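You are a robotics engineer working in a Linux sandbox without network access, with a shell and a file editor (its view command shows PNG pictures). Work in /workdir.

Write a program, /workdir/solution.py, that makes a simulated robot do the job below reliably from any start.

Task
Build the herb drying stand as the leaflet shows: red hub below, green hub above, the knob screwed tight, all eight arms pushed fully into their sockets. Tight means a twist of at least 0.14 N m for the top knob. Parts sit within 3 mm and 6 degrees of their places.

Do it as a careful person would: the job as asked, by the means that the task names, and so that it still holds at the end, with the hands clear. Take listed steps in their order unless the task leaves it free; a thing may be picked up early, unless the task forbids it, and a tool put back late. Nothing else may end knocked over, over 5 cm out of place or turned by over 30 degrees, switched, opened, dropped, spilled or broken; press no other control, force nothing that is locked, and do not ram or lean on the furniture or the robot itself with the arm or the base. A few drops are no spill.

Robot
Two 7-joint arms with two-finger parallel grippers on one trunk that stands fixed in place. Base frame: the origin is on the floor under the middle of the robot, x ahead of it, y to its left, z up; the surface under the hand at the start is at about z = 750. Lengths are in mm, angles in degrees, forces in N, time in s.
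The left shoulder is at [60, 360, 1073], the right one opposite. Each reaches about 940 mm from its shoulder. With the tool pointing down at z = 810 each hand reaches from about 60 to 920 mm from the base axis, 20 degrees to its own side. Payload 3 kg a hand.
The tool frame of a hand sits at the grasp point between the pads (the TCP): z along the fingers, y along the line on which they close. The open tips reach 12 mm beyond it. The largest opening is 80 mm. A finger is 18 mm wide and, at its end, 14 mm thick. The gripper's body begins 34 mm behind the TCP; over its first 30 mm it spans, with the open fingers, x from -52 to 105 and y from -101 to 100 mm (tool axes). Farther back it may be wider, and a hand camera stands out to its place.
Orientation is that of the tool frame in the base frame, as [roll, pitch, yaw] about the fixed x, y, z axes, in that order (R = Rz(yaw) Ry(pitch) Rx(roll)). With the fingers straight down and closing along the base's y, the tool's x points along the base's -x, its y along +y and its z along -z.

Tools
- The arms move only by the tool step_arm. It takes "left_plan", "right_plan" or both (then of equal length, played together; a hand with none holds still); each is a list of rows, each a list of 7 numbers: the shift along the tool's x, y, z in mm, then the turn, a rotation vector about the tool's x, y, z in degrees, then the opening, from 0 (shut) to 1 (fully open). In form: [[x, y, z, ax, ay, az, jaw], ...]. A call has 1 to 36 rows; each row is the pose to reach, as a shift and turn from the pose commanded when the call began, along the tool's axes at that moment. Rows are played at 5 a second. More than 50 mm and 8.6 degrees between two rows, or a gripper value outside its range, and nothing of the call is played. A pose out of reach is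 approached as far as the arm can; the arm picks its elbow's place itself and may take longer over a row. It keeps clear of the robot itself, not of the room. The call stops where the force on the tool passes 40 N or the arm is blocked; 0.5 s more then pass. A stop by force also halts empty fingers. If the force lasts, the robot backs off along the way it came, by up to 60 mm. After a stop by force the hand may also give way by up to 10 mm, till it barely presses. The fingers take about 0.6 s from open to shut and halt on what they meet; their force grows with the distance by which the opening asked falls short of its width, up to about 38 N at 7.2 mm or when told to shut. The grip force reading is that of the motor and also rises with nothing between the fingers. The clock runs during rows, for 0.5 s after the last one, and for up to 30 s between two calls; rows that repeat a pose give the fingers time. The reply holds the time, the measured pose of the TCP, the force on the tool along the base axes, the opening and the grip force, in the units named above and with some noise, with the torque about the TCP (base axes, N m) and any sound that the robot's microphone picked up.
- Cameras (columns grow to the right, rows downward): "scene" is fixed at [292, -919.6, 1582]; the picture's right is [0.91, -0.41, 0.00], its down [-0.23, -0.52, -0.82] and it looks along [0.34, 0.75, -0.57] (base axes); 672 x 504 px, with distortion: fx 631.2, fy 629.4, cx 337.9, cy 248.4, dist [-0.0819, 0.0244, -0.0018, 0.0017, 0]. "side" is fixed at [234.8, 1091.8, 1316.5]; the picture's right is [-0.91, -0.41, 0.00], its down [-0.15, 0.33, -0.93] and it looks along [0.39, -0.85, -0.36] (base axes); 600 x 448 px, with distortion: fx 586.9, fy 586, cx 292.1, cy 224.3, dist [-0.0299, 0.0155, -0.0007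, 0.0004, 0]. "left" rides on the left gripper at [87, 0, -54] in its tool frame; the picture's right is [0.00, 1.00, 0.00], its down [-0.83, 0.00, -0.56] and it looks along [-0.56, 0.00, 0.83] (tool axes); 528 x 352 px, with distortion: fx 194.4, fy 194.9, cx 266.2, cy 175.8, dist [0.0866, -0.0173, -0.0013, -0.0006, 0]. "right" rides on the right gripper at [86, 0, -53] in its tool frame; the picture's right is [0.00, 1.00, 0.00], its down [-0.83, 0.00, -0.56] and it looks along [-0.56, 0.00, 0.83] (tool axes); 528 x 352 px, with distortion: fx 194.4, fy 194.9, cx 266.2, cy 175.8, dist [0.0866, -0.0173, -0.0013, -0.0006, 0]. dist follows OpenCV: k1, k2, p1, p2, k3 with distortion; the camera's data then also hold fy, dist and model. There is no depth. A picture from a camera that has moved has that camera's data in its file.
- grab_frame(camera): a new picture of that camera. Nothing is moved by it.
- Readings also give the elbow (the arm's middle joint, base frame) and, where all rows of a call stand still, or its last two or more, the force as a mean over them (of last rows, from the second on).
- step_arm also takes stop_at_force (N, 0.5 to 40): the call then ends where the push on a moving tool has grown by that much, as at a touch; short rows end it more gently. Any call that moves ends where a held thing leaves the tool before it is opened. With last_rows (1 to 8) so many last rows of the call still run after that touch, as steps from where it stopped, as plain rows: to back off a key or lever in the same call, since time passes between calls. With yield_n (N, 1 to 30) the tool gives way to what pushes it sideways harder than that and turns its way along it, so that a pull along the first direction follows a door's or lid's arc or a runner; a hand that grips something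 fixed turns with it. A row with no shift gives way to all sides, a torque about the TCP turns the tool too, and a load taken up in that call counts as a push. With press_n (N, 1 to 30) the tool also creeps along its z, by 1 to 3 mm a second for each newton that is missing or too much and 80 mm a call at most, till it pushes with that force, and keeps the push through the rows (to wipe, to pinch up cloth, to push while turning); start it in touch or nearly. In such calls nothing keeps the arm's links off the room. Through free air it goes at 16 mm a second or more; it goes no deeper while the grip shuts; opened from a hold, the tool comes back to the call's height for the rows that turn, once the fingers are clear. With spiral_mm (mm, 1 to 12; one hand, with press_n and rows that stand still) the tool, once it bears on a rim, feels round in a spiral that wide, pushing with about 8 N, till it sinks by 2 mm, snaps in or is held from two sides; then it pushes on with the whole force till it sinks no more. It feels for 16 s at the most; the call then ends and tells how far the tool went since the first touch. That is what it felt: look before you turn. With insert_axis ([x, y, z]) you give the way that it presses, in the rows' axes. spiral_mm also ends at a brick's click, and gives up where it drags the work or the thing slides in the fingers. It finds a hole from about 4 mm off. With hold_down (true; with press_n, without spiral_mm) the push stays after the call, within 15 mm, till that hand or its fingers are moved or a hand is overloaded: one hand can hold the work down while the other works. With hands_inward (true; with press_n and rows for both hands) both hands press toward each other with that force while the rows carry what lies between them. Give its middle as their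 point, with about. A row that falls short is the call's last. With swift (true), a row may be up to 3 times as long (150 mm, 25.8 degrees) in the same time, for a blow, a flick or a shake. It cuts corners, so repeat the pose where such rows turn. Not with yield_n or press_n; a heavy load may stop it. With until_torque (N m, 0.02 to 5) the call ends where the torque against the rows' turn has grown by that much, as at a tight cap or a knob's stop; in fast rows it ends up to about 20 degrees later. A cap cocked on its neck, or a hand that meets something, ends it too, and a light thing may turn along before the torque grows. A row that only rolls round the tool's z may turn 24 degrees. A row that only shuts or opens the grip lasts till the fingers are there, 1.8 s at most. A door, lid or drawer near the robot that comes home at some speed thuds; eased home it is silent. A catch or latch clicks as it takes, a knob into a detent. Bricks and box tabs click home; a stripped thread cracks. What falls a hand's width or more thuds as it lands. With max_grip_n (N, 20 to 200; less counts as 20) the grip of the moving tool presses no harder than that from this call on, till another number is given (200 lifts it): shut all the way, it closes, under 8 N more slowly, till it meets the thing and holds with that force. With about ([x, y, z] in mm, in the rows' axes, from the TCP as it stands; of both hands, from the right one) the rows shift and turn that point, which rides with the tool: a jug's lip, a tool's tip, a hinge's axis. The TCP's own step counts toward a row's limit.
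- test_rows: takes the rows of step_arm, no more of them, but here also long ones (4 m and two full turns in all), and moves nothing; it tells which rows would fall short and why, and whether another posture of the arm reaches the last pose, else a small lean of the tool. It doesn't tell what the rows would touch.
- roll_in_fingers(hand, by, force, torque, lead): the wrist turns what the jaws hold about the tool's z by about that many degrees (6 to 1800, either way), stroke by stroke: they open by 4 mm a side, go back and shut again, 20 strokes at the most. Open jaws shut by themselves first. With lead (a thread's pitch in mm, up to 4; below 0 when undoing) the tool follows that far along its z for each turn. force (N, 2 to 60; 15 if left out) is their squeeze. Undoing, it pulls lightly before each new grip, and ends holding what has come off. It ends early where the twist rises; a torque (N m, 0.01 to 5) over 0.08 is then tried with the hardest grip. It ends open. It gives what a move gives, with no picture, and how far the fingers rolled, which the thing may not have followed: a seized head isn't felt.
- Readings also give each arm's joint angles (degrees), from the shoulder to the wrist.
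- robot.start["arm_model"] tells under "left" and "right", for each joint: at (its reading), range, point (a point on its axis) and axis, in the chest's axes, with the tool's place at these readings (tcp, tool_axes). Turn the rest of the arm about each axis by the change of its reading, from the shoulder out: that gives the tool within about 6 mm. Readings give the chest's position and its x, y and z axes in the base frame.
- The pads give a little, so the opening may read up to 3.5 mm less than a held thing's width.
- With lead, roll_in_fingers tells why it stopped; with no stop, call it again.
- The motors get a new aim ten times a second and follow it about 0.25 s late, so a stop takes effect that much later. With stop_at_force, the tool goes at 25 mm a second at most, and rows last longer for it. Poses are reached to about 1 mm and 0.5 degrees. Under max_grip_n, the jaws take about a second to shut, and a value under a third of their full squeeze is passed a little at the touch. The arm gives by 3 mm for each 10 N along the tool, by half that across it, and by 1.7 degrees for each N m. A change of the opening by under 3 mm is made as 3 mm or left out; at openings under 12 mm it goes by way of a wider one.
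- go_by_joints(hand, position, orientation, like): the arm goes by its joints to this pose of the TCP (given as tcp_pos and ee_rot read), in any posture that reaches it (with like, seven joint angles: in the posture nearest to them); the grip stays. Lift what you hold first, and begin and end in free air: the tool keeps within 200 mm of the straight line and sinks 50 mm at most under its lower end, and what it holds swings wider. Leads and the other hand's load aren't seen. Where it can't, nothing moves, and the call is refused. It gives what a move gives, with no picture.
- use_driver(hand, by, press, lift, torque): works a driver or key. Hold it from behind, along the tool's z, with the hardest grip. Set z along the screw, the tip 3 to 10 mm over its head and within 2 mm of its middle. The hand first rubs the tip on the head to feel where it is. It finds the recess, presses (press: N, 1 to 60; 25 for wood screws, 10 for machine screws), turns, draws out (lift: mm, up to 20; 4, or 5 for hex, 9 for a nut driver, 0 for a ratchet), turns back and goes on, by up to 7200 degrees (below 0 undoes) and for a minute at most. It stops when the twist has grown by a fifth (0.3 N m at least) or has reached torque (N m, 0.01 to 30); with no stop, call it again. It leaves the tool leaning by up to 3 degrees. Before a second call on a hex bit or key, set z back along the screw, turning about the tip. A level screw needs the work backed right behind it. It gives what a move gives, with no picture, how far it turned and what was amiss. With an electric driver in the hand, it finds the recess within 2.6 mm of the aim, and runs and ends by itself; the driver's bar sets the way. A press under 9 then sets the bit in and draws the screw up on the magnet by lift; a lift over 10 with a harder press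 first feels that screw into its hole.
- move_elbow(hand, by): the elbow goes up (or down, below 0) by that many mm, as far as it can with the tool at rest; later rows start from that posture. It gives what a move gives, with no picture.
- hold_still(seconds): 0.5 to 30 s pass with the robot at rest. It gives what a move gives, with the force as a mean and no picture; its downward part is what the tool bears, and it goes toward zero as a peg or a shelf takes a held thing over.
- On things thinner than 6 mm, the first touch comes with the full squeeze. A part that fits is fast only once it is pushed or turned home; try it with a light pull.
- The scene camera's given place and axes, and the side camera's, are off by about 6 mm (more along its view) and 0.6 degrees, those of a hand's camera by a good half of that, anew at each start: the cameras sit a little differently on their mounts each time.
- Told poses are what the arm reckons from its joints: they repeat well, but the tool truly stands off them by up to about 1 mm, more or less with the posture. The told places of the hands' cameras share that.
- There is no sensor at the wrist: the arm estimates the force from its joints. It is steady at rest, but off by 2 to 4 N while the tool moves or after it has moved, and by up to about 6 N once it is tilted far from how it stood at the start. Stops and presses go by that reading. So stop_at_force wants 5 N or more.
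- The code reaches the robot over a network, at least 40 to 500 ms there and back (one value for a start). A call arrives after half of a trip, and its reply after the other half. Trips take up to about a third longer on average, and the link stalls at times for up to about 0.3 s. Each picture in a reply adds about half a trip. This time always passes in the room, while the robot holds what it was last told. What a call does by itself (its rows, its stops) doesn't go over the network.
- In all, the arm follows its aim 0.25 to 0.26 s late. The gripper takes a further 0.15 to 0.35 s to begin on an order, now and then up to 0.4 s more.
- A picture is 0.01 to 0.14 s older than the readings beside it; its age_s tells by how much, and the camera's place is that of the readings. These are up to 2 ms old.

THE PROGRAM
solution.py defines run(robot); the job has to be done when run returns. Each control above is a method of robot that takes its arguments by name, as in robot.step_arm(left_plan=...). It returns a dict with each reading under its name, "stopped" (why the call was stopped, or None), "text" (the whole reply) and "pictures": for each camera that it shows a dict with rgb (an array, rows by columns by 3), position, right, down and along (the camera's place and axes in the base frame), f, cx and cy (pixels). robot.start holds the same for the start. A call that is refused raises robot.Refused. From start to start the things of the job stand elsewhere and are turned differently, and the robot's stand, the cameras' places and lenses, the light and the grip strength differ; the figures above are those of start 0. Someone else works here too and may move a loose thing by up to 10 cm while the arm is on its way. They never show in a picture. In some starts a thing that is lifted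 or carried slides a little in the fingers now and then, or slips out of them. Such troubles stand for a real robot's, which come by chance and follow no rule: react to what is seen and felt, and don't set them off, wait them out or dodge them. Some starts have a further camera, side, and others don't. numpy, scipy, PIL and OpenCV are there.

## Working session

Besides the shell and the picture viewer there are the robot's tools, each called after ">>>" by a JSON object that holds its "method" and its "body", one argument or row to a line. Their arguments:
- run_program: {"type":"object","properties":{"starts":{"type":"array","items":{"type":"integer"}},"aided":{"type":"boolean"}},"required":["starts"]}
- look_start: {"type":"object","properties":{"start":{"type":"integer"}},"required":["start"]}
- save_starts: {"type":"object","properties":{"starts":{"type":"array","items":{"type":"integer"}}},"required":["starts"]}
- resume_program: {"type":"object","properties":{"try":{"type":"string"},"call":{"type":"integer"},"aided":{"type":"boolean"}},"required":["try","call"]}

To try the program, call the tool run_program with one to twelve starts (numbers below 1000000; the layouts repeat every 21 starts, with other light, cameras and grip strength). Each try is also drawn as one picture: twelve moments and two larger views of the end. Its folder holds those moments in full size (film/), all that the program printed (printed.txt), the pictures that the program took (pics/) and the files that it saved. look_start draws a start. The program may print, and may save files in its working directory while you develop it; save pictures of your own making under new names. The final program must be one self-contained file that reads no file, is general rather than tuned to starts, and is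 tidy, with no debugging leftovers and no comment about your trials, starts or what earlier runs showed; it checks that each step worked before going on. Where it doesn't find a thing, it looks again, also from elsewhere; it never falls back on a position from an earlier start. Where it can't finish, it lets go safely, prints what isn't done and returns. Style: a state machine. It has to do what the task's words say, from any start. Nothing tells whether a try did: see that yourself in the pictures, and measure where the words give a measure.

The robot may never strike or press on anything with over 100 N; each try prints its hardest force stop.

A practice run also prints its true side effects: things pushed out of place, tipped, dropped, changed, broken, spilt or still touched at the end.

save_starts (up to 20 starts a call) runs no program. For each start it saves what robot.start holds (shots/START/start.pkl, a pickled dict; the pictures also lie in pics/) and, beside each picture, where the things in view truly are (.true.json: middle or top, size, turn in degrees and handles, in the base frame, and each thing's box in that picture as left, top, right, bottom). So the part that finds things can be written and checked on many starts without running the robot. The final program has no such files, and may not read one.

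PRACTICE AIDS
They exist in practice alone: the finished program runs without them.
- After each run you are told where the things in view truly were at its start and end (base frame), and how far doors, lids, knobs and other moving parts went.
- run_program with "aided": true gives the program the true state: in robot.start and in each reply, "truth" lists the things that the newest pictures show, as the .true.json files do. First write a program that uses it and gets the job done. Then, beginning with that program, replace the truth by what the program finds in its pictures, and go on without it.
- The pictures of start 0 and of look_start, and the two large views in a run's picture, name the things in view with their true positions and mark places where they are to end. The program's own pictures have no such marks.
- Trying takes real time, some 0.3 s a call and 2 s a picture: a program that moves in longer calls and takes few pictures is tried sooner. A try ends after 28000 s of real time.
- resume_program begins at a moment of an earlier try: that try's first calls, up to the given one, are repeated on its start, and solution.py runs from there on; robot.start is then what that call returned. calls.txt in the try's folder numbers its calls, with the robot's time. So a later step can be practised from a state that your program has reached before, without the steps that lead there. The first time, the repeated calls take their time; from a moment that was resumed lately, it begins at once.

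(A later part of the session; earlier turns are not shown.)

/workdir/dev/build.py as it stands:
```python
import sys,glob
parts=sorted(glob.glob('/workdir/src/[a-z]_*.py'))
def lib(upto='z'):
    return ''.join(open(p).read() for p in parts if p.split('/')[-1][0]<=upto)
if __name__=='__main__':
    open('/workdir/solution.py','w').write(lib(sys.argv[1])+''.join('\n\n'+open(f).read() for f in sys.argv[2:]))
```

>>> {"method": "run_program", "body": {
  "starts": [315,316,317,318,322,324,329,330,331,332,333,335],
  "aided": false
}}

```text
start 315: the program ran to its end; ended at 1795 s after 636 calls; force stops 0; side effects: none; picture: runs/038_start315/film.png
truly, at the start (base frame, mm): herb stand post middle [850.0, 291.0, 782.0], turned 158.0 degrees; hub spacer middle [606.0, 18.0, 774.0], turned -37.0 degrees; drying arm middle [770.0, 295.0, 773.0], turned 0.0 degrees; drying arm middle [724.0, 295.0, 773.0], turned 0.0 degrees; drying arm middle [678.0, 295.0, 773.0], turned 0.0 degrees; drying arm middle [632.0, 295.0, 773.0], turned 0.0 degrees; red hub middle [878.0, -111.0, 772.0], turned 135.0 degrees; drying arm middle [770.0, -195.0, 773.0], turned 0.0 degrees; drying arm middle [724.0, -195.0, 773.0], turned 0.0 degrees; drying arm middle [678.0, -195.0, 773.0], turned 0.0 degrees; drying arm middle [632.0, -195.0, 773.0], turned 0.0 degrees; green hub middle [874.0, -289.0, 772.0], turned -46.0 degrees; top knob middle [660.0, -70.0, 775.0], turned -78.0 degrees; herb stand work board middle [740.0, 50.0, 765.0], turned -90.0 degrees
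truly, at the end (base frame, mm): herb stand post middle [752.0, 51.0, 876.0], turned -66.0 degrees; hub spacer middle [752.0, 51.0, 933.0], turned -58.0 degrees; drying arm middle [828.0, 84.0, 917.0], turned -55.0 degrees; drying arm middle [718.0, 127.0, 917.0], turned 35.0 degrees; drying arm middle [782.0, 128.0, 973.0], turned -7.0 degrees; drying arm middle [674.0, 81.0, 973.0], turned 90.0 degrees; red hub middle [752.0, 50.0, 905.0], turned 114.0 degrees; drying arm middle [785.0, -26.0, 917.0], turned 19.0 degrees; drying arm middle [676.0, 17.0, 917.0], turned -62.0 degrees; drying arm middle [829.0, 20.0, 973.0], turned 48.0 degrees; drying arm middle [722.0, -27.0, 973.0], turned -36.0 degrees; green hub middle [752.0, 51.0, 961.0], turned -66.0 degrees; top knob middle [752.0, 51.0, 990.0], turned 88.0 degrees
truly, parts that move: kitchen scale tare button slides from 0 (shut) to 2 (open) mm: -0 at the start, -0 to -0 on the way, -0 at the end
post: in place
red: in place
spacer: in place
green: in place
knob: in place
knob: tight
red arm 1: in place
red arm 2: in place
red arm 3: in place
red arm 4: in place
green arm 1: in place
put_in: the green arm 2 is not seen in its place
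green arm 3: in place
green arm 4: in place
The stand is built.

start 316: the program ran to its end; ended at 1471 s after 620 calls; force stops 0; side effects: none; picture: runs/038_start316/film.png
truly, at the start (base frame, mm): herb stand post middle [850.0, 191.0, 782.0], turned 160.0 degrees; hub spacer middle [645.0, -20.0, 774.0], turned -124.0 degrees; drying arm middle [770.0, 195.0, 773.0], turned 0.0 degrees; drying arm middle [724.0, 195.0, 773.0], turned 0.0 degrees; drying arm middle [678.0, 195.0, 773.0], turned 0.0 degrees; drying arm middle [632.0, 195.0, 773.0], turned 0.0 degrees; red hub middle [739.0, -167.0, 772.0], turned 87.0 degrees; drying arm middle [770.0, -295.0, 773.0], turned 0.0 degrees; drying arm middle [724.0, -295.0, 773.0], turned 0.0 degrees; drying arm middle [678.0, -295.0, 773.0], turned 0.0 degrees; drying arm middle [632.0, -295.0, 773.0], turned 0.0 degrees; green hub middle [901.0, -289.0, 769.0], turned 2.0 degrees; top knob middle [826.0, -144.0, 775.0], turned -149.0 degrees; herb stand work board middle [740.0, -50.0, 765.0], turned -90.0 degrees; herb stand foot middle [790.0, -50.0, 773.0], turned -90.0 degrees
truly, at the end (base frame, mm): herb stand post middle [751.0, -52.0, 876.0], turned -110.0 degrees; hub spacer middle [751.0, -52.0, 933.0], turned -114.0 degrees; drying arm middle [780.0, 27.0, 917.0], turned -10.0 degrees; drying arm middle [673.0, -23.0, 917.0], turned 66.0 degrees; drying arm middle [827.0, -16.0, 973.0], turned -43.0 degrees; drying arm middle [716.0, 24.0, 973.0], turned 51.0 degrees; red hub middle [751.0, -52.0, 905.0], turned 70.0 degrees; drying arm middle [830.0, -80.0, 917.0], turned 66.0 degrees; drying arm middle [723.0, -130.0, 917.0], turned -24.0 degrees; drying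 arm middle [787.0, -127.0, 974.0], turned 7.0 degrees; drying arm middle [676.0, -88.0, 974.0], turned -82.0 degrees; green hub middle [751.0, -52.0, 961.0], turned 70.0 degrees; top knob middle [751.0, -52.0, 990.0], turned -15.0 degrees
truly, parts that move: kitchen scale tare button slides from 0 (shut) to 2 (open) mm: -0 at the start, -0 to -0 on the way, -0 at the end
post: in place
red: in place
spacer: in place
green: in place
knob: in place
knob: tight
red arm 1: in place
red arm 2: in place
red arm 3: in place
red arm 4: in place
green arm 1: in place
green arm 2: in place
green arm 3: in place
green arm 4: in place
The stand is built.

start 317: the program ran to its end; ended at 1607 s after 667 calls; force stops 0; side effects: none; picture: runs/038_start317/film.png
truly, at the start (base frame, mm): herb stand post middle [850.0, 191.0, 782.0], turned 160.0 degrees; hub spacer middle [624.0, 5.0, 774.0], turned -104.0 degrees; drying arm middle [770.0, 195.0, 773.0], turned 0.0 degrees; drying arm middle [724.0, 195.0, 773.0], turned 0.0 degrees; drying arm middle [678.0, 195.0, 773.0], turned 0.0 degrees; drying arm middle [632.0, 195.0, 773.0], turned 0.0 degrees; red hub middle [860.0, -181.0, 772.0], turned 141.0 degrees; drying arm middle [770.0, -295.0, 773.0], turned 0.0 degrees; drying arm middle [724.0, -295.0, 773.0], turned 0.0 degrees; drying arm middle [678.0, -295.0, 773.0], turned 0.0 degrees; drying arm middle [632.0, -295.0, 773.0], turned 0.0 degrees; green hub middle [870.0, -326.0, 772.0], turned 2.0 degrees; top knob middle [678.0, -87.0, 775.0], turned 136.0 degrees; herb stand work board middle [740.0, -50.0, 765.0], turned -90.0 degrees
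truly, at the end (base frame, mm): herb stand post middle [752.0, -51.0, 876.0], turned -109.0 degrees; hub spacer middle [753.0, -51.0, 933.0], turned -5.0 degrees; drying arm middle [780.0, 28.0, 917.0], turned -15.0 degrees; drying arm middle [674.0, -23.0, 917.0], turned 66.0 degrees; drying arm middle [828.0, -15.0, 973.0], turned -39.0 degrees; drying arm middle [716.0, 24.0, 973.0], turned 47.0 degrees; red hub middle [752.0, -51.0, 905.0], turned 161.0 degrees; drying arm middle [831.0, -78.0, 917.0], turned 66.0 degrees; drying arm middle [725.0, -130.0, 917.0], turned -24.0 degrees; drying arm middle [788.0, -126.0, 973.0], turned 4.0 degrees; drying arm middle [677.0, -87.0, 973.0], turned -85.0 degrees; green hub middle [752.0, -51.0, 961.0], turned 71.0 degrees; top knob middle [752.0, -51.0, 990.0], turned -58.0 degrees
truly, parts that move: kitchen scale tare button slides from 0 (shut) to 2 (open) mm: -0 at the start, -0 to -0 on the way, -0 at the end
post: in place
red: in place
put_in: the spacer does not go in
spacer: in place
green: in place
knob: in place
knob: tight
red arm 1: in place
red arm 2: in place
red arm 3: in place
red arm 4: in place
green arm 1: in place
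green arm 2: in place
green arm 3: in place
green arm 4: in place
The stand is built.

start 318: the program ran to its end; ended at 1572 s after 641 calls; force stops 0; side effects: none; picture: runs/038_start318/film.png
truly, at the start (base frame, mm): herb stand post middle [850.0, 141.0, 782.0], turned 158.0 degrees; hub spacer middle [612.0, -74.0, 774.0], turned 168.0 degrees; drying arm middle [770.0, 145.0, 773.0], turned 0.0 degrees; drying arm middle [724.0, 145.0, 773.0], turned 0.0 degrees; drying arm middle [678.0, 145.0, 773.0], turned 0.0 degrees; drying arm middle [632.0, 145.0, 773.0], turned 0.0 degrees; red hub middle [838.0, -250.0, 772.0], turned -45.0 degrees; drying arm middle [770.0, -345.0, 773.0], turned 0.0 degrees; drying arm middle [724.0, -345.0, 773.0], turned 0.0 degrees; drying arm middle [678.0, -345.0, 773.0], turned 0.0 degrees; drying arm middle [632.0, -345.0, 773.0], turned 0.0 degrees; green hub middle [884.0, -424.0, 772.0], turned -106.0 degrees; top knob middle [667.0, -154.0, 775.0], turned -166.0 degrees
truly, at the end (base frame, mm): herb stand post middle [752.0, -101.0, 876.0], turned -104.0 degrees; hub spacer middle [752.0, -101.0, 933.0], turned -164.0 degrees; drying arm middle [773.0, -21.0, 917.0], turned -3.0 degrees; drying arm middle [824.0, -59.0, 973.0], turned -38.0 degrees; drying arm middle [672.0, -81.0, 918.0], turned 69.0 degrees; drying arm middle [709.0, -30.0, 973.0], turned 56.0 degrees; red hub middle [752.0, -102.0, 905.0], turned -14.0 degrees; drying arm middle [833.0, -122.0, 917.0], turned 64.0 degrees; drying arm middle [732.0, -182.0, 917.0], turned -26.0 degrees; drying arm middle [794.0, -173.0, 973.0], turned 5.0 degrees; drying arm middle [680.0, -144.0, 973.0], turned -81.0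 degrees; green hub middle [752.0, -101.0, 961.0], turned -104.0 degrees; top knob middle [752.0, -101.0, 990.0], turned -23.0 degrees
post: in place
red: in place
spacer: in place
green: in place
fetch: the knob is no longer where it was
knob: in place
knob: tight
red arm 1: in place
red arm 2: in place
red arm 3: in place
red arm 4: in place
green arm 1: in place
green arm 2: in place
green arm 3: in place
green arm 4: in place
The stand is built.

start 322: the program ran to its end; ended at 1668 s after 627 calls; force stops 0; side effects: none; picture: runs/038_start322/film.png
truly, at the start (base frame, mm): herb stand post middle [850.0, 291.0, 782.0], turned 155.0 degrees; hub spacer middle [638.0, 70.0, 774.0], turned -172.0 degrees; drying arm middle [770.0, 295.0, 773.0], turned 0.0 degrees; drying arm middle [724.0, 295.0, 773.0], turned 0.0 degrees; drying arm middle [678.0, 295.0, 773.0], turned 0.0 degrees; drying arm middle [632.0, 295.0, 773.0], turned 0.0 degrees; red hub middle [658.0, -23.0, 772.0], turned 117.0 degrees; drying arm middle [770.0, -195.0, 773.0], turned 0.0 degrees; drying arm middle [724.0, -195.0, 773.0], turned 0.0 degrees; drying arm middle [678.0, -195.0, 773.0], turned 0.0 degrees; drying arm middle [632.0, -195.0, 773.0], turned 0.0 degrees; green hub middle [837.0, -295.0, 772.0], turned 29.0 degrees; top knob middle [908.0, 85.0, 766.0], turned 142.0 degrees; herb stand work board middle [740.0, 50.0, 765.0], turned -90.0 degrees; herb stand foot middle [790.0, 50.0, 773.0], turned -90.0 degrees
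truly, at the end (base frame, mm): herb stand post middle [752.0, 51.0, 876.0], turned 25.0 degrees; hub spacer middle [751.0, 51.0, 933.0], turned -161.0 degrees; drying arm middle [827.0, 86.0, 917.0], turned -61.0 degrees; drying arm middle [716.0, 126.0, 917.0], turned 30.0 degrees; drying arm middle [780.0, 129.0, 974.0], turned -1.0 degrees; drying arm middle [673.0, 79.0, 973.0], turned 96.0 degrees; red hub middle [752.0, 51.0, 905.0], turned 115.0 degrees; drying arm middle [787.0, -25.0, 918.0], turned 18.0 degrees; drying arm middle [676.0, 15.0, 917.0], turned -60.0 degrees; drying arm middle [830.0, 22.0, 973.0], turned 44.0 degrees; drying arm middle [723.0, -27.0, 974.0], turned -38.0 degrees; green hub middle [752.0, 51.0, 961.0], turned 25.0 degrees; top knob middle [752.0, 51.0, 990.0], turned 2.0 degrees
truly, parts that move: kitchen scale tare button slides from 0 (shut) to 2 (open) mm: -0 at the start, -0 to -0 on the way, -0 at the end
post: in place
red: in place
spacer: in place
green: in place
knob: in place
knob: tight
red arm 1: in place
red arm 2: in place
red arm 3: in place
red arm 4: in place
green arm 1: in place
put_in: the green arm 2 is not seen in its place
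green arm 3: in place
green arm 4: in place
The stand is built.

start 324: the program ran to its end; ended at 1658 s after 605 calls; force stops 0; side effects: none; picture: runs/038_start324/film.png
truly, at the start (base frame, mm): herb stand post middle [850.0, 191.0, 782.0], turned 159.0 degrees; hub spacer middle [643.0, -23.0, 774.0], turned 6.0 degrees; drying arm middle [770.0, 195.0, 773.0], turned 0.0 degrees; drying arm middle [724.0, 195.0, 773.0], turned 0.0 degrees; drying arm middle [678.0, 195.0, 773.0], turned 0.0 degrees; drying arm middle [632.0, 195.0, 773.0], turned 0.0 degrees; red hub middle [838.0, -200.0, 772.0], turned -45.0 degrees; drying arm middle [770.0, -295.0, 773.0], turned 0.0 degrees; drying arm middle [724.0, -295.0, 773.0], turned 0.0 degrees; drying arm middle [678.0, -295.0, 773.0], turned 0.0 degrees; drying arm middle [632.0, -295.0, 773.0], turned 0.0 degrees; green hub middle [889.0, -356.0, 772.0], turned -25.0 degrees; top knob middle [691.0, -141.0, 775.0], turned -64.0 degrees; herb stand work board middle [740.0, -50.0, 765.0], turned -90.0 degrees; herb stand foot middle [790.0, -50.0, 773.0], turned -90.0 degrees
truly, at the end (base frame, mm): herb stand post middle [751.0, -49.0, 876.0], turned -110.0 degrees; hub spacer middle [751.0, -49.0, 933.0], turned 15.0 degrees; drying arm middle [780.0, 29.0, 917.0], turned -15.0 degrees; drying arm middle [673.0, -21.0, 917.0], turned 65.0 degrees; drying arm middle [827.0, -14.0, 973.0], turned -43.0 degrees; drying arm middle [716.0, 26.0, 973.0], turned 50.0 degrees; red hub middle [751.0, -49.0, 905.0], turned -20.0 degrees; drying arm middle [830.0, -78.0, 917.0], turned 65.0 degrees; drying arm middle [723.0, -128.0, 917.0], turned -25.0 degrees; drying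 arm middle [786.0, -124.0, 974.0], turned 5.0 degrees; drying arm middle [676.0, -84.0, 974.0], turned -84.0 degrees; green hub middle [751.0, -49.0, 961.0], turned -20.0 degrees; top knob middle [751.0, -49.0, 990.0], turned 173.0 degrees
post: in place
red: in place
spacer: in place
green: in place
knob: in place
knob: tight
red arm 1: in place
red arm 2: in place
red arm 3: in place
red arm 4: in place
green arm 1: in place
green arm 2: in place
green arm 3: in place
green arm 4: in place
The stand is built.

start 329: the program ran to its end; ended at 1526 s after 595 calls; force stops 0; side effects: none; picture: runs/038_start329/film.png
truly, at the start (base frame, mm): herb stand post middle [850.0, 241.0, 782.0], turned 161.0 degrees; hub spacer middle [649.0, 7.0, 774.0], turned 171.0 degrees; drying arm middle [770.0, 245.0, 773.0], turned 0.0 degrees; drying arm middle [724.0, 245.0, 773.0], turned 0.0 degrees; drying arm middle [678.0, 245.0, 773.0], turned 0.0 degrees; drying arm middle [632.0, 245.0, 773.0], turned 0.0 degrees; red hub middle [877.0, -150.0, 772.0], turned 158.0 degrees; drying arm middle [770.0, -245.0, 773.0], turned 0.0 degrees; drying arm middle [724.0, -245.0, 773.0], turned 0.0 degrees; drying arm middle [678.0, -245.0, 773.0], turned 0.0 degrees; drying arm middle [632.0, -245.0, 773.0], turned 0.0 degrees; green hub middle [851.0, -286.0, 772.0], turned -124.0 degrees; top knob middle [750.0, -103.0, 775.0], turned 180.0 degrees; herb stand work board middle [740.0, 0.0, 765.0], turned -90.0 degrees
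truly, at the end (base frame, mm): herb stand post middle [754.0, -15.0, 876.0], turned -110.0 degrees; hub spacer middle [754.0, -16.0, 933.0], turned 164.0 degrees; drying arm middle [783.0, 63.0, 917.0], turned -25.0 degrees; drying arm middle [676.0, 13.0, 917.0], turned 65.0 degrees; drying arm middle [829.0, 20.0, 973.0], turned -54.0 degrees; drying arm middle [719.0, 61.0, 973.0], turned 50.0 degrees; red hub middle [754.0, -15.0, 905.0], turned 160.0 degrees; drying arm middle [832.0, -44.0, 917.0], turned 65.0 degrees; drying arm middle [725.0, -93.0, 917.0], turned -25.0 degrees; drying arm middle [789.0, -91.0, 974.0], turned 9.0 degrees; drying arm middle [678.0, -50.0, 973.0], turned -90.0 degrees; green hub middle [754.0, -15.0, 961.0], turned -110.0 degrees; top knob middle [754.0, -15.0, 990.0], turned -32.0 degrees
post: in place
red: in place
spacer: in place
green: in place
knob: in place
knob: tight
red arm 1: in place
red arm 2: in place
red arm 3: in place
red arm 4: in place
green arm 1: in place
green arm 2: in place
green arm 3: in place
green arm 4: in place
The stand is built.

start 330: the program ran to its end; ended at 2540 s after 990 calls; force stops 0; side effects: none; picture: runs/038_start330/film.png
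truly, at the start (base frame, mm): herb stand post middle [850.0, 141.0, 782.0], turned 157.0 degrees; hub spacer middle [648.0, -136.0, 774.0], turned -112.0 degrees; drying arm middle [770.0, 145.0, 773.0], turned 0.0 degrees; drying arm middle [724.0, 145.0, 773.0], turned 0.0 degrees; drying arm middle [678.0, 145.0, 773.0], turned 0.0 degrees; drying arm middle [632.0, 145.0, 773.0], turned 0.0 degrees; red hub middle [838.0, -250.0, 772.0], turned -45.0 degrees; drying arm middle [770.0, -345.0, 773.0], turned 0.0 degrees; drying arm middle [724.0, -345.0, 773.0], turned 0.0 degrees; drying arm middle [678.0, -345.0, 773.0], turned 0.0 degrees; drying arm middle [632.0, -345.0, 773.0], turned 0.0 degrees; green hub middle [911.0, -418.0, 765.0], turned 80.0 degrees; top knob middle [691.0, -231.0, 775.0], turned 174.0 degrees; herb stand work board middle [740.0, -100.0, 765.0], turned -90.0 degrees; herb stand foot middle [790.0, -100.0, 773.0], turned -90.0 degrees
truly, at the end (base frame, mm): herb stand post middle [753.0, -101.0, 876.0], turned -104.0 degrees; hub spacer middle [753.0, -101.0, 933.0], turned -154.0 degrees; drying arm middle [770.0, 145.0, 773.0], turned 0.0 degrees; drying arm middle [724.0, 145.0, 773.0], turned 0.0 degrees; drying arm middle [678.0, 145.0, 773.0], turned 0.0 degrees; drying arm middle [632.0, 145.0, 773.0], turned 0.0 degrees; red hub middle [752.0, -101.0, 905.0], turned -14.0 degrees; drying arm middle [770.0, -345.0, 773.0], turned 0.0 degrees; drying arm middle [724.0, -345.0, 773.0], turned 0.0 degrees; drying arm middle [678.0, -345.0, 773.0], turned 0.0 degrees; drying arm middle [632.0, -345.0, 773.0], turned 0.0 degrees; green hub middle [695.0, -114.0, 778.0], turned 57.0 degrees; top knob middle [691.0,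 -231.0, 775.0], turned 174.0 degrees
gather: the green has slipped out of the fingers
post: in place
red: in place
spacer: in place
fetch: the green is not to be found
fetch: the green is not to be found
fetch: the green is not to be found
fetch: the green is not to be found
fetch: the green is not to be found
fetch: the green is not to be found
fetch: the green is not to be found
fetch: the green is not to be found
fetch: the green is not to be found
Not done: green, knob, red arm 1, red arm 2, red arm 3, red arm 4, green arm 1, green arm 2, green arm 3, green arm 4, tightening the knob

start 331: the program ran to its end; ended at 1812 s after 691 calls; force stops 1, the hardest at 40 N; side effects: none; picture: runs/038_start331/film.png
truly, at the start (base frame, mm): herb stand post middle [850.0, 141.0, 782.0], turned 159.0 degrees; hub spacer middle [627.0, -41.0, 774.0], turned 92.0 degrees; drying arm middle [770.0, 145.0, 773.0], turned 0.0 degrees; drying arm middle [724.0, 145.0, 773.0], turned 0.0 degrees; drying arm middle [678.0, 145.0, 773.0], turned 0.0 degrees; drying arm middle [632.0, 145.0, 773.0], turned 0.0 degrees; red hub middle [838.0, -250.0, 772.0], turned -45.0 degrees; drying arm middle [770.0, -345.0, 773.0], turned 0.0 degrees; drying arm middle [724.0, -345.0, 773.0], turned 0.0 degrees; drying arm middle [678.0, -345.0, 773.0], turned 0.0 degrees; drying arm middle [632.0, -345.0, 773.0], turned 0.0 degrees; green hub middle [866.0, -404.0, 772.0], turned 57.0 degrees; top knob middle [682.0, -60.0, 775.0], turned 159.0 degrees; herb stand work board middle [740.0, -100.0, 765.0], turned -90.0 degrees
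truly, at the end (base frame, mm): herb stand post middle [754.0, -112.0, 876.0], turned -106.0 degrees; hub spacer middle [754.0, -113.0, 933.0], turned 120.0 degrees; drying arm middle [714.0, -39.0, 973.0], turned 119.0 degrees; drying arm middle [781.0, -33.0, 917.0], turned -14.0 degrees; drying arm middle [675.0, -86.0, 917.0], turned 67.0 degrees; drying arm middle [827.0, -73.0, 973.0], turned -50.0 degrees; red hub middle [754.0, -112.0, 905.0], turned -18.0 degrees; drying arm middle [833.0, -139.0, 917.0], turned 67.0 degrees; drying arm middle [728.0, -191.0, 917.0], turned -23.0 degrees; drying arm middle [793.0, -185.0, 974.0], turned -160.0 degrees; drying arm middle [681.0, -152.0, 974.0], turned -81.0 degrees; green hub middle [754.0, -112.0, 961.0], turned 74.0 degrees; top knob middle [754.0, -112.0, 990.0], turned -66.0 degrees
truly, parts that move: salad spinner crank turns from 0 (shut) to 360 (open) degrees: 0 at the start, 0 to 0 on the way, 0 at the end
post: in place
red: in place
spacer: in place
green: in place
knob: in place
knob: tight
red arm 1: in place
put_in: the red arm 2 has shifted in the fingers
put_in: the red arm 2 could not be put in as it was held
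red arm 2: in place
red arm 3: in place
red arm 4: in place
green arm 1: in place
green arm 2: in place
put_in: the right arm did not get through: stopped (right hand): the held thing left the tool; the commanded pose is now the measured one
green arm 3: in place
green arm 4: in place
The stand is built.

start 332: the program ran to its end; ended at 2817 s after 872 calls; force stops 0; side effects: none; picture: runs/038_start332/film.png
truly, at the start (base frame, mm): herb stand post middle [850.0, 241.0, 782.0], turned 161.0 degrees; hub spacer middle [673.0, 58.0, 774.0], turned 105.0 degrees; drying arm middle [770.0, 245.0, 773.0], turned 0.0 degrees; drying arm middle [724.0, 245.0, 773.0], turned 0.0 degrees; drying arm middle [678.0, 245.0, 773.0], turned 0.0 degrees; drying arm middle [632.0, 245.0, 773.0], turned 0.0 degrees; red hub middle [881.0, -142.0, 772.0], turned -113.0 degrees; drying arm middle [770.0, -245.0, 773.0], turned 0.0 degrees; drying arm middle [724.0, -245.0, 773.0], turned 0.0 degrees; drying arm middle [678.0, -245.0, 773.0], turned 0.0 degrees; drying arm middle [632.0, -245.0, 773.0], turned 0.0 degrees; green hub middle [839.0, -357.0, 772.0], turned -96.0 degrees; top knob middle [774.0, -118.0, 775.0], turned -139.0 degrees; herb stand work board middle [740.0, 0.0, 765.0], turned -90.0 degrees
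truly, at the end (base frame, mm): herb stand post middle [754.0, -16.0, 876.0], turned -111.0 degrees; hub spacer middle [754.0, -16.0, 933.0], turned 129.0 degrees; drying arm middle [784.0, 61.0, 918.0], turned -14.0 degrees; drying arm middle [676.0, 13.0, 917.0], turned 65.0 degrees; drying arm middle [830.0, 17.0, 973.0], turned -40.0 degrees; drying arm middle [720.0, 59.0, 974.0], turned 41.0 degrees; red hub middle [754.0, -16.0, 905.0], turned -111.0 degrees; drying arm middle [832.0, -46.0, 917.0], turned 65.0 degrees; drying arm middle [725.0, -94.0, 917.0], turned -25.0 degrees; drying arm middle [763.0, -317.0, 765.0], turned -105.0 degrees; drying arm middle [788.0, -93.0, 973.0], turned 34.0 degrees; green hub middle [754.0, -17.0, 961.0], turned -111.0 degrees; top knob middle [754.0, -16.0, 990.0], turned -38.0 degrees
truly, parts that move: kitchen scale tare button slides from 0 (shut) to 2 (open) mm: -0 at the start, -0 to -0 on the way, -0 at the end
post: in place
red: in place
spacer: in place
green: in place
knob: in place
knob: tight
red arm 1: in place
red arm 2: in place
red arm 3: in place
red arm 4: in place
green arm 1: in place
green arm 2: in place
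put_in: the green arm 3 has shifted in the fingers
put_in: row 1 steps farther than a row can; nothing moved
put_in: row 1 steps farther than a row can; nothing moved
fetch: the arm is no longer where it was
put_in: the green arm 3 has shifted in the fingers
put_in: row 1 steps farther than a row can; nothing moved
green arm 3: in place
fetch: the arm lies where no hand can take it
fetch: the arm lies where no hand can take it
fetch: the arm lies where no hand can take it
fetch: the arm lies where no hand can take it
fetch: the arm lies where no hand can take it
fetch: the arm lies where no hand can take it
fetch: the arm lies where no hand can take it
fetch: the arm lies where no hand can take it
fetch: the arm lies where no hand can take it
Not done: green arm 4

start 333: the program ran to its end; ended at 1431 s after 630 calls; force stops 0; side effects: none; picture: runs/038_start333/film.png
truly, at the start (base frame, mm): herb stand post middle [850.0, 191.0, 782.0], turned 158.0 degrees; hub spacer middle [610.0, -62.0, 774.0], turned -38.0 degrees; drying arm middle [770.0, 195.0, 773.0], turned 0.0 degrees; drying arm middle [724.0, 195.0, 773.0], turned 0.0 degrees; drying arm middle [678.0, 195.0, 773.0], turned 0.0 degrees; drying arm middle [632.0, 195.0, 773.0], turned 0.0 degrees; red hub middle [881.0, -191.0, 772.0], turned -96.0 degrees; drying arm middle [770.0, -295.0, 773.0], turned 0.0 degrees; drying arm middle [724.0, -295.0, 773.0], turned 0.0 degrees; drying arm middle [678.0, -295.0, 773.0], turned 0.0 degrees; drying arm middle [632.0, -295.0, 773.0], turned 0.0 degrees; green hub middle [867.0, -416.0, 772.0], turned -130.0 degrees; top knob middle [667.0, -117.0, 775.0], turned -145.0 degrees; herb stand work board middle [740.0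, -50.0, 765.0], turned -90.0 degrees; herb stand foot middle [790.0, -50.0, 773.0], turned -90.0 degrees
truly, at the end (base frame, mm): herb stand post middle [753.0, -51.0, 876.0], turned -110.0 degrees; hub spacer middle [753.0, -51.0, 933.0], turned -27.0 degrees; drying arm middle [781.0, 27.0, 917.0], turned -15.0 degrees; drying arm middle [674.0, -23.0, 917.0], turned 66.0 degrees; drying arm middle [828.0, -16.0, 974.0], turned -47.0 degrees; drying arm middle [718.0, 25.0, 973.0], turned 47.0 degrees; red hub middle [753.0, -51.0, 905.0], turned -109.0 degrees; drying arm middle [831.0, -79.0, 917.0], turned 66.0 degrees; drying arm middle [725.0, -130.0, 917.0], turned -24.0 degrees; drying arm middle [788.0, -126.0, 973.0], turned 11.0 degrees; drying arm middle [677.0, -86.0, 973.0], turned -91.0 degrees; green hub middle [753.0, -51.0, 961.0], turned -110.0 degrees; top knob middle [753.0, -51.0, 990.0], turned -69.0 degrees
truly, parts that move: kitchen scale tare button slides from 0 (shut) to 2 (open) mm: -0 at the start, -0 to -0 on the way, -0 at the end
post: in place
red: in place
spacer: in place
green: in place
knob: in place
knob: tight
red arm 1: in place
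red arm 2: in place
red arm 3: in place
red arm 4: in place
green arm 1: in place
green arm 2: in place
green arm 3: in place
green arm 4: in place
The stand is built.

start 335: the program ran to its end; ended at 1490 s after 595 calls; force stops 0; side effects: none; picture: runs/038_start335/film.png
truly, at the start (base frame, mm): herb stand post middle [850.0, 241.0, 782.0], turned 157.0 degrees; hub spacer middle [643.0, -15.0, 774.0], turned 65.0 degrees; drying arm middle [770.0, 245.0, 773.0], turned 0.0 degrees; drying arm middle [724.0, 245.0, 773.0], turned 0.0 degrees; drying arm middle [678.0, 245.0, 773.0], turned 0.0 degrees; drying arm middle [632.0, 245.0, 773.0], turned 0.0 degrees; red hub middle [878.0, -159.0, 772.0], turned -162.0 degrees; drying arm middle [770.0, -245.0, 773.0], turned 0.0 degrees; drying arm middle [724.0, -245.0, 773.0], turned 0.0 degrees; drying arm middle [678.0, -245.0, 773.0], turned 0.0 degrees; drying arm middle [632.0, -245.0, 773.0], turned 0.0 degrees; green hub middle [859.0, -318.0, 772.0], turned -13.0 degrees; top knob middle [640.0, -112.0, 775.0], turned 54.0 degrees; herb stand work board middle [740.0, 0.0, 765.0], turned -90.0 degrees
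truly, at the end (base frame, mm): herb stand post middle [754.0, -14.0, 876.0], turned -111.0 degrees; hub spacer middle [753.0, -14.0, 933.0], turned 69.0 degrees; drying arm middle [783.0, 64.0, 917.0], turned -10.0 degrees; drying arm middle [675.0, 16.0, 917.0], turned 65.0 degrees; drying arm middle [829.0, 20.0, 973.0], turned -45.0 degrees; drying arm middle [719.0, 62.0, 973.0], turned 47.0 degrees; red hub middle [753.0, -14.0, 905.0], turned -111.0 degrees; drying arm middle [831.0, -43.0, 917.0], turned 65.0 degrees; drying arm middle [724.0, -92.0, 917.0], turned -25.0 degrees; drying arm middle [787.0, -90.0, 973.0], turned -1.0 degrees; drying arm middle [677.0, -48.0, 974.0], turned -109.0 degrees; green hub middle [753.0, -14.0, 961.0], turned -21.0 degrees; top knob middle [754.0, -14.0, 990.0], turned -132.0 degrees
truly, parts that move: kitchen scale tare button slides from 0 (shut) to 2 (open) mm: -0 at the start, -0 to -0 on the way, -0 at the end
post: in place
red: in place
spacer: in place
green: in place
knob: in place
knob: tight
red arm 1: in place
red arm 2: in place
red arm 3: in place
red arm 4: in place
green arm 1: in place
green arm 2: in place
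green arm 3: in place
green arm 4: in place
The stand is built.
```

```bash
cd /workdir && cp solution.py dev/solution_run038.py && cp -r src src_bak_038 && ls runs/038_start330 runs/038_start330/film; ls runs/038_start330/pics | wc -l; head -5 runs/038_start330/calls.txt; cat dev/spy.py dev/show.py dev/off.py
```

```text
runs/038_start330:
calls.txt
film
film.png
pics
printed.txt
solution.py

runs/038_start330/film:
00_0s.png
01_84s.png
02_153s.png
03_249s.png
04_395s.png
05_625s.png
06_863s.png
07_1119s.png
08_1388s.png
09_1712s.png
10_2112s.png
11_2540s.png
496
1 5.1 s go_by_joints
2 8.2 s go_by_joints
3 8.5 s grab_frame
4 13.5 s go_by_joints
5 15.9 s go_by_joints
import pickle,time,os
np.set_printoptions(precision=2,suppress=True,linewidth=220)
class Spy:
    views=[]; t0=time.time(); job=None; calls=0; n=0; f=open('log.txt','w')
def log(*a): print(f'[{time.time()-Spy.t0:4.0f}|{Spy.reply["time_s"]:6.1f}|c{Spy.calls}|v{len(Spy.views)-1}]',*a,file=Spy.f,flush=True)
def wrap_(cls,name,after):
    f=getattr(cls,name)
    def g(self,*a,**k):
        r=f(self,*a,**k); after(self,r,*a,**k); return r
    setattr(cls,name,g)
def snap(job): return [(b.kind,b.T.copy(),b.hand,next((n for n,x in job.stand.items() if x is b),None)) for b in job.things]
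def keep(self,v,side):
    Spy.views.append([cv2.imencode('.png',v.rgb.astype(np.uint8))[1],v.side,v.tools,dict(self.widths),v.lens,v.dist,snap(Spy.job)]); v.index=len(Spy.views)-1
wrap_(Rig,'look',keep)
wrap_(Rig,'read',lambda s,r,reply:setattr(Spy,'reply',reply))
def idx(views): return [getattr(v,'index',-1) for v in views]
def stamp(views):
    for v in views:
        if hasattr(v,'index'): Spy.views[v.index][6]=snap(Spy.job)
_measure=measure; _fit=fit
def measure(views,free,*a,**k):
    Spy.n+=1; r=_measure(views,free,*a,**k); Spy.n-=1
    if free.bodies[0] in Spy.job.things: log('  measure',free.bodies[0].kind,idx(views),f'{r:.2f}',free.tally[:,0].astype(int),free.step); stamp(views)
    return r
def fit(views,free,*a,**k):
    r=_fit(views,free,*a,**k)
    if not Spy.n and len(free)==2 and a[-1]==(5,3,2,2): log('  fit',idx(views),*[f'{f.bodies[0].kind} {[round(float(f.match([i])),2) for i in range(len(views))]} {f.tally[:,0].astype(int)} {f.step}' for f in free]); stamp(views)
    return r
_plan=make_plan
def make_plan(bench,body,*a,**k):
    p=_plan(bench,body,*a,**k)
    if p is None: log('  plan',body.kind,body.middle,'NONE')
    else:
        G=p.grasp.T; log('  plan',body.kind,body.middle,f'{p.side} c{p.cost:.1f} w{p.grasp.width} lean{angle(-G[:3,2],Z):.0f} z{G[2,3]:.0f} tilt{angle(-(p.T@G)[:3,2],Z):.0f}/{angle(-(p.goal.T@G)[:3,2],Z):.0f} gc{p.goal.cost:.1f}')
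    return p
_vant=vantages
def vantages(rig,space,side,points,*a):
    t=time.time(); r=_vant(rig,space,side,points,*a)
    if r:
        e=(r[0][0]@rig.mounts[side])[:3,3]-points.mean(0); log(f'  vantage {side} n{len(r)} far{np.linalg.norm(e):.0f} rise{90-angle(e,Z):.0f} head{heading(e):.0f} lean{angle(-r[0][0][:3,2],Z):.0f} {time.time()-t:.1f}s')
    return r
wrap_(Handler,'seen_in_joint',lambda s,r,name,*a:log('  in joint',name,round(r[0],2),round(s.height_over_seat(name,r[1]),1)))
wrap_(Bench,'locate',lambda s,r,*a:log('  located',r[0].kind,r[0].middle,r[0].T[:3,2]))
wrap_(Handler,'gauge',lambda s,r,*a:log('  gauge doubt',round(r[1],3)))
wrap_(Handler,'seen_height',lambda s,r,name:log('  height',round(r,1),'told',round(s.height_over_seat(name,s.held),1),'F',Spy.reply[s.held.hand+'_force']))
wrap_(Bench,'calibrate',lambda s,r,side,*a:log('mount',side,between(s.rig.told_mounts[side],s.rig.mounts[side])))
wrap_(Bench,'take_stock',lambda s,r,*a:log('stock',[(t.kind,*t.middle.round().astype(int).tolist()) for t in s.things if t.kind!='rest']))
wrap_(Handler,'take',lambda s,r,*a:log('  took',s.rig.widths[s.held.hand],Spy.reply[s.held.hand+'_grip_force']))
wrap_(Job,'see_board',lambda s,r:log('board',r,s.board.T[:3,3],s.board.half,s.rig.gains))
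def state_(name):
    f=getattr(Job,name)
    def g(self):
        log('==',name,self.next_part); Spy.states.append((Spy.calls,name,keepjob(self)))
        try: return f(self)
        except (ValueError,LookupError):
            import traceback; log('BUG',traceback.format_exc()); builtins.print('BUG',traceback.format_exc()[-400:]); raise
    setattr(Job,name,g)
def keepjob(j):
    d={k:v for k,v in j.__dict__.items() if k not in ('rig','board','things','stand','held','grasp','far_views','unseated','survey','setbacks')}
    return pickle.dumps(dict(plain=d,things=snap(j),board=(j.board.T,j.board.half),gains={s:g.copy() for s,g in j.rig.gains.items()},mounts=dict(j.rig.mounts),told=j.rig.told_mounts,openings=dict(j.rig.openings),grasp=j.grasp and tuple(j.grasp),tools=j.rig.tools,joints=j.rig.joints,widths=j.rig.widths))
Spy.states=[]
for n in ('survey','learn_cameras','place_foot','gather','fetch','put_in','tighten','inspect','recover','draw_out','lay_down','give_up'):
    if hasattr(Job,n): state_(n)
import builtins
def print(*a,**k):
    if 'file' not in k: log('PRINT',*a)
    builtins.print(*a,**k)
class Count:
    def __init__(s,robot): s._r=robot; s.start=robot.start; s.Refused=robot.Refused
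    def __getattr__(s,n):
        f=getattr(s._r,n)
        def g(**k):
            if Spy.job and Spy.reply['time_s']>STOP_TIME: raise Halt
            Spy.calls+=1; r=f(**k)
            if n!='grab_frame':
                if r['stopped']: log('  STOP',n,r['stopped'],[np.array(r[x+'_force']) for x in SIDES])
                ex=[l for l in r['text'].split('\n') if l and not l.startswith(('left_','right_','time_s','chest','stopped')) and 'joints allow' not in l]
                if ex: log('  TEXT',n,ex)
            return r
        return g
RESUME=[('025_start13',257)]
STOP_TROUBLES=9; STOP_TIME=4000
class Halt(Exception): pass
_recover=Job.recover
def recover_(self):
    Spy.troubles=getattr(Spy,'troubles',0)+1
    if Spy.troubles>=STOP_TROUBLES: 
        Spy.states.append((Spy.calls,'recover',keepjob(self)))
        for s in SIDES: self.rig.look(s)
        raise Halt
    return _recover(self)
Job.recover=recover_
def run(robot):
    robot=Count(robot); resumed=robot.start['time_s']>1
    if resumed:
        opts=[]
        for run_,call in RESUME:
            c,name,j=[s for s in pickle.load(open(f'/workdir/runs/{run_}/spy.pkl','rb'))['states'] if s[0]==call][0]; j=pickle.loads(j)
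            opts.append((sum(np.linalg.norm(j['tools'][s][:3,3]-robot.start[s+'_tcp_pos']) for s in SIDES),c,name,j))
        _,c,name,j=min(opts,key=first)
        robot.start=dict(robot.start); robot.start['pictures']={s:robot._r.grab_frame(camera=s)['pictures'][s] for s in SIDES}; Spy.calls=c+2
    job=Spy.job=Job(robot)
    if resumed:
        job.__dict__.update(j['plain']); job.board=Board(*j['board']); job.rig.mounts.update(j['mounts']); job.rig.gains.update(j.get('gains',{})); job.rig.told_mounts=j['told']; job.rig.openings=j['openings']; job.grasp=j['grasp'] and Grasp(*j['grasp'])
        for kind,T,hand,n in j['things']:
            b=Body(kind,T,hand); job.things.append(b)
            if n: job.stand[n]=b
        job.survey=lambda:name
        for h in HUBS:
            if h in job.stand and not any('arm' in n for n in job.stand): job.admit(h,job.stand[h])
    try: job.run()
    except (Trouble,Halt): pass
    except Exception:
        import traceback; log(traceback.format_exc()); print('CRASH',traceback.format_exc()[-600:])
    finally: pickle.dump(dict(views=Spy.views,gains=job.rig.gains,mounts=job.rig.mounts,told=job.rig.told_mounts,states=Spy.states),open('spy.pkl','wb'))
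import sys,pickle
sys.path.insert(0,'/workdir/dev')
from build import lib
exec(lib('z')); from mont import mont
np.set_printoptions(precision=2,suppress=True,linewidth=200)
def load(run):
    d=pickle.load(open(f'/workdir/runs/{run}/spy.pkl','rb')); return d
def V(d,i):
    png,side,tools,widths,lens,dist,things=d['views'][i]
    v=View(dict(rgb=cv2.imdecode(png,1),f=lens[0,0],fy=lens[1,1],cx=lens[0,2],cy=lens[1,2],dist=dist),side,tools,widths,d['mounts'],d.setdefault('gains',{s:np.ones(3,np.float32) for s in SIDES}))
    return v,[Body(k,T.copy(),h) for k,T,h,n in things]
def draw(view,bodies,sc=2,marks=True):
    im=cv2.resize(view.rgb.astype(np.uint8),None,fx=sc,fy=sc,interpolation=cv2.INTER_CUBIC)
    for b in bodies if marks else ():
        if b.kind=='rest': continue
        e=Edges(view,view.eye,b,bodies)
        for p,o,h in zip(e.pixels,e.outline,e.hole): cv2.circle(im,tuple(np.round((p+.5)*sc-.5).astype(int)),1,(255,255,0) if o else (255,0,255) if h else (0,255,255),-1)
    return im
if __name__=='__main__':
    d=load(sys.argv[1]); ids=[int(a) for a in sys.argv[2:]]
    cols=1 if len(ids)==1 else 2 if len(ids)<=6 else 3
    mont([draw(*V(d,i)) for i in ids],'/tmp/a.png',cols,{1:1,2:.75,3:.55}[cols],labels=ids)
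from show import *
class FakeRobot:
    class Refused(Exception): pass
    def __init__(s,i): s.start=pickle.load(open(f'/workdir/shots/{i%21}/start.pkl','rb'))
def restore(run,k=-1,view=None):
    """Job as at the k-th state of a run; tools from a view."""
    d=load(run); i=int(run.split('start')[1].split('_')[0]); job=Job(FakeRobot(i))
    c,name,j=d['states'][k]; j=pickle.loads(j)
    job.__dict__.update(j['plain']); job.board=Board(*j['board']); job.rig.mounts.update(j['mounts']); job.rig.told_mounts=j['told']; job.rig.openings=j['openings']; job.grasp=j['grasp'] and Grasp(*j['grasp'])
    for kind,T,hand,n in j['things']:
        b=Body(kind,T,hand); job.things.append(b)
        if n: job.stand[n]=b
    if 'tools' in j: job.rig.tools,job.rig.joints,job.rig.widths=j['tools'],j['joints'],j['widths']
    elif view is not None:
        job.rig.tools=dict(d['views'][view][2]); job.rig.widths=dict(d['views'][view][3])
        for s in SIDES: job.rig.joints[s]=job.rig.links[s].easiest(job.rig.tools[s])[1]
    return job,d
```

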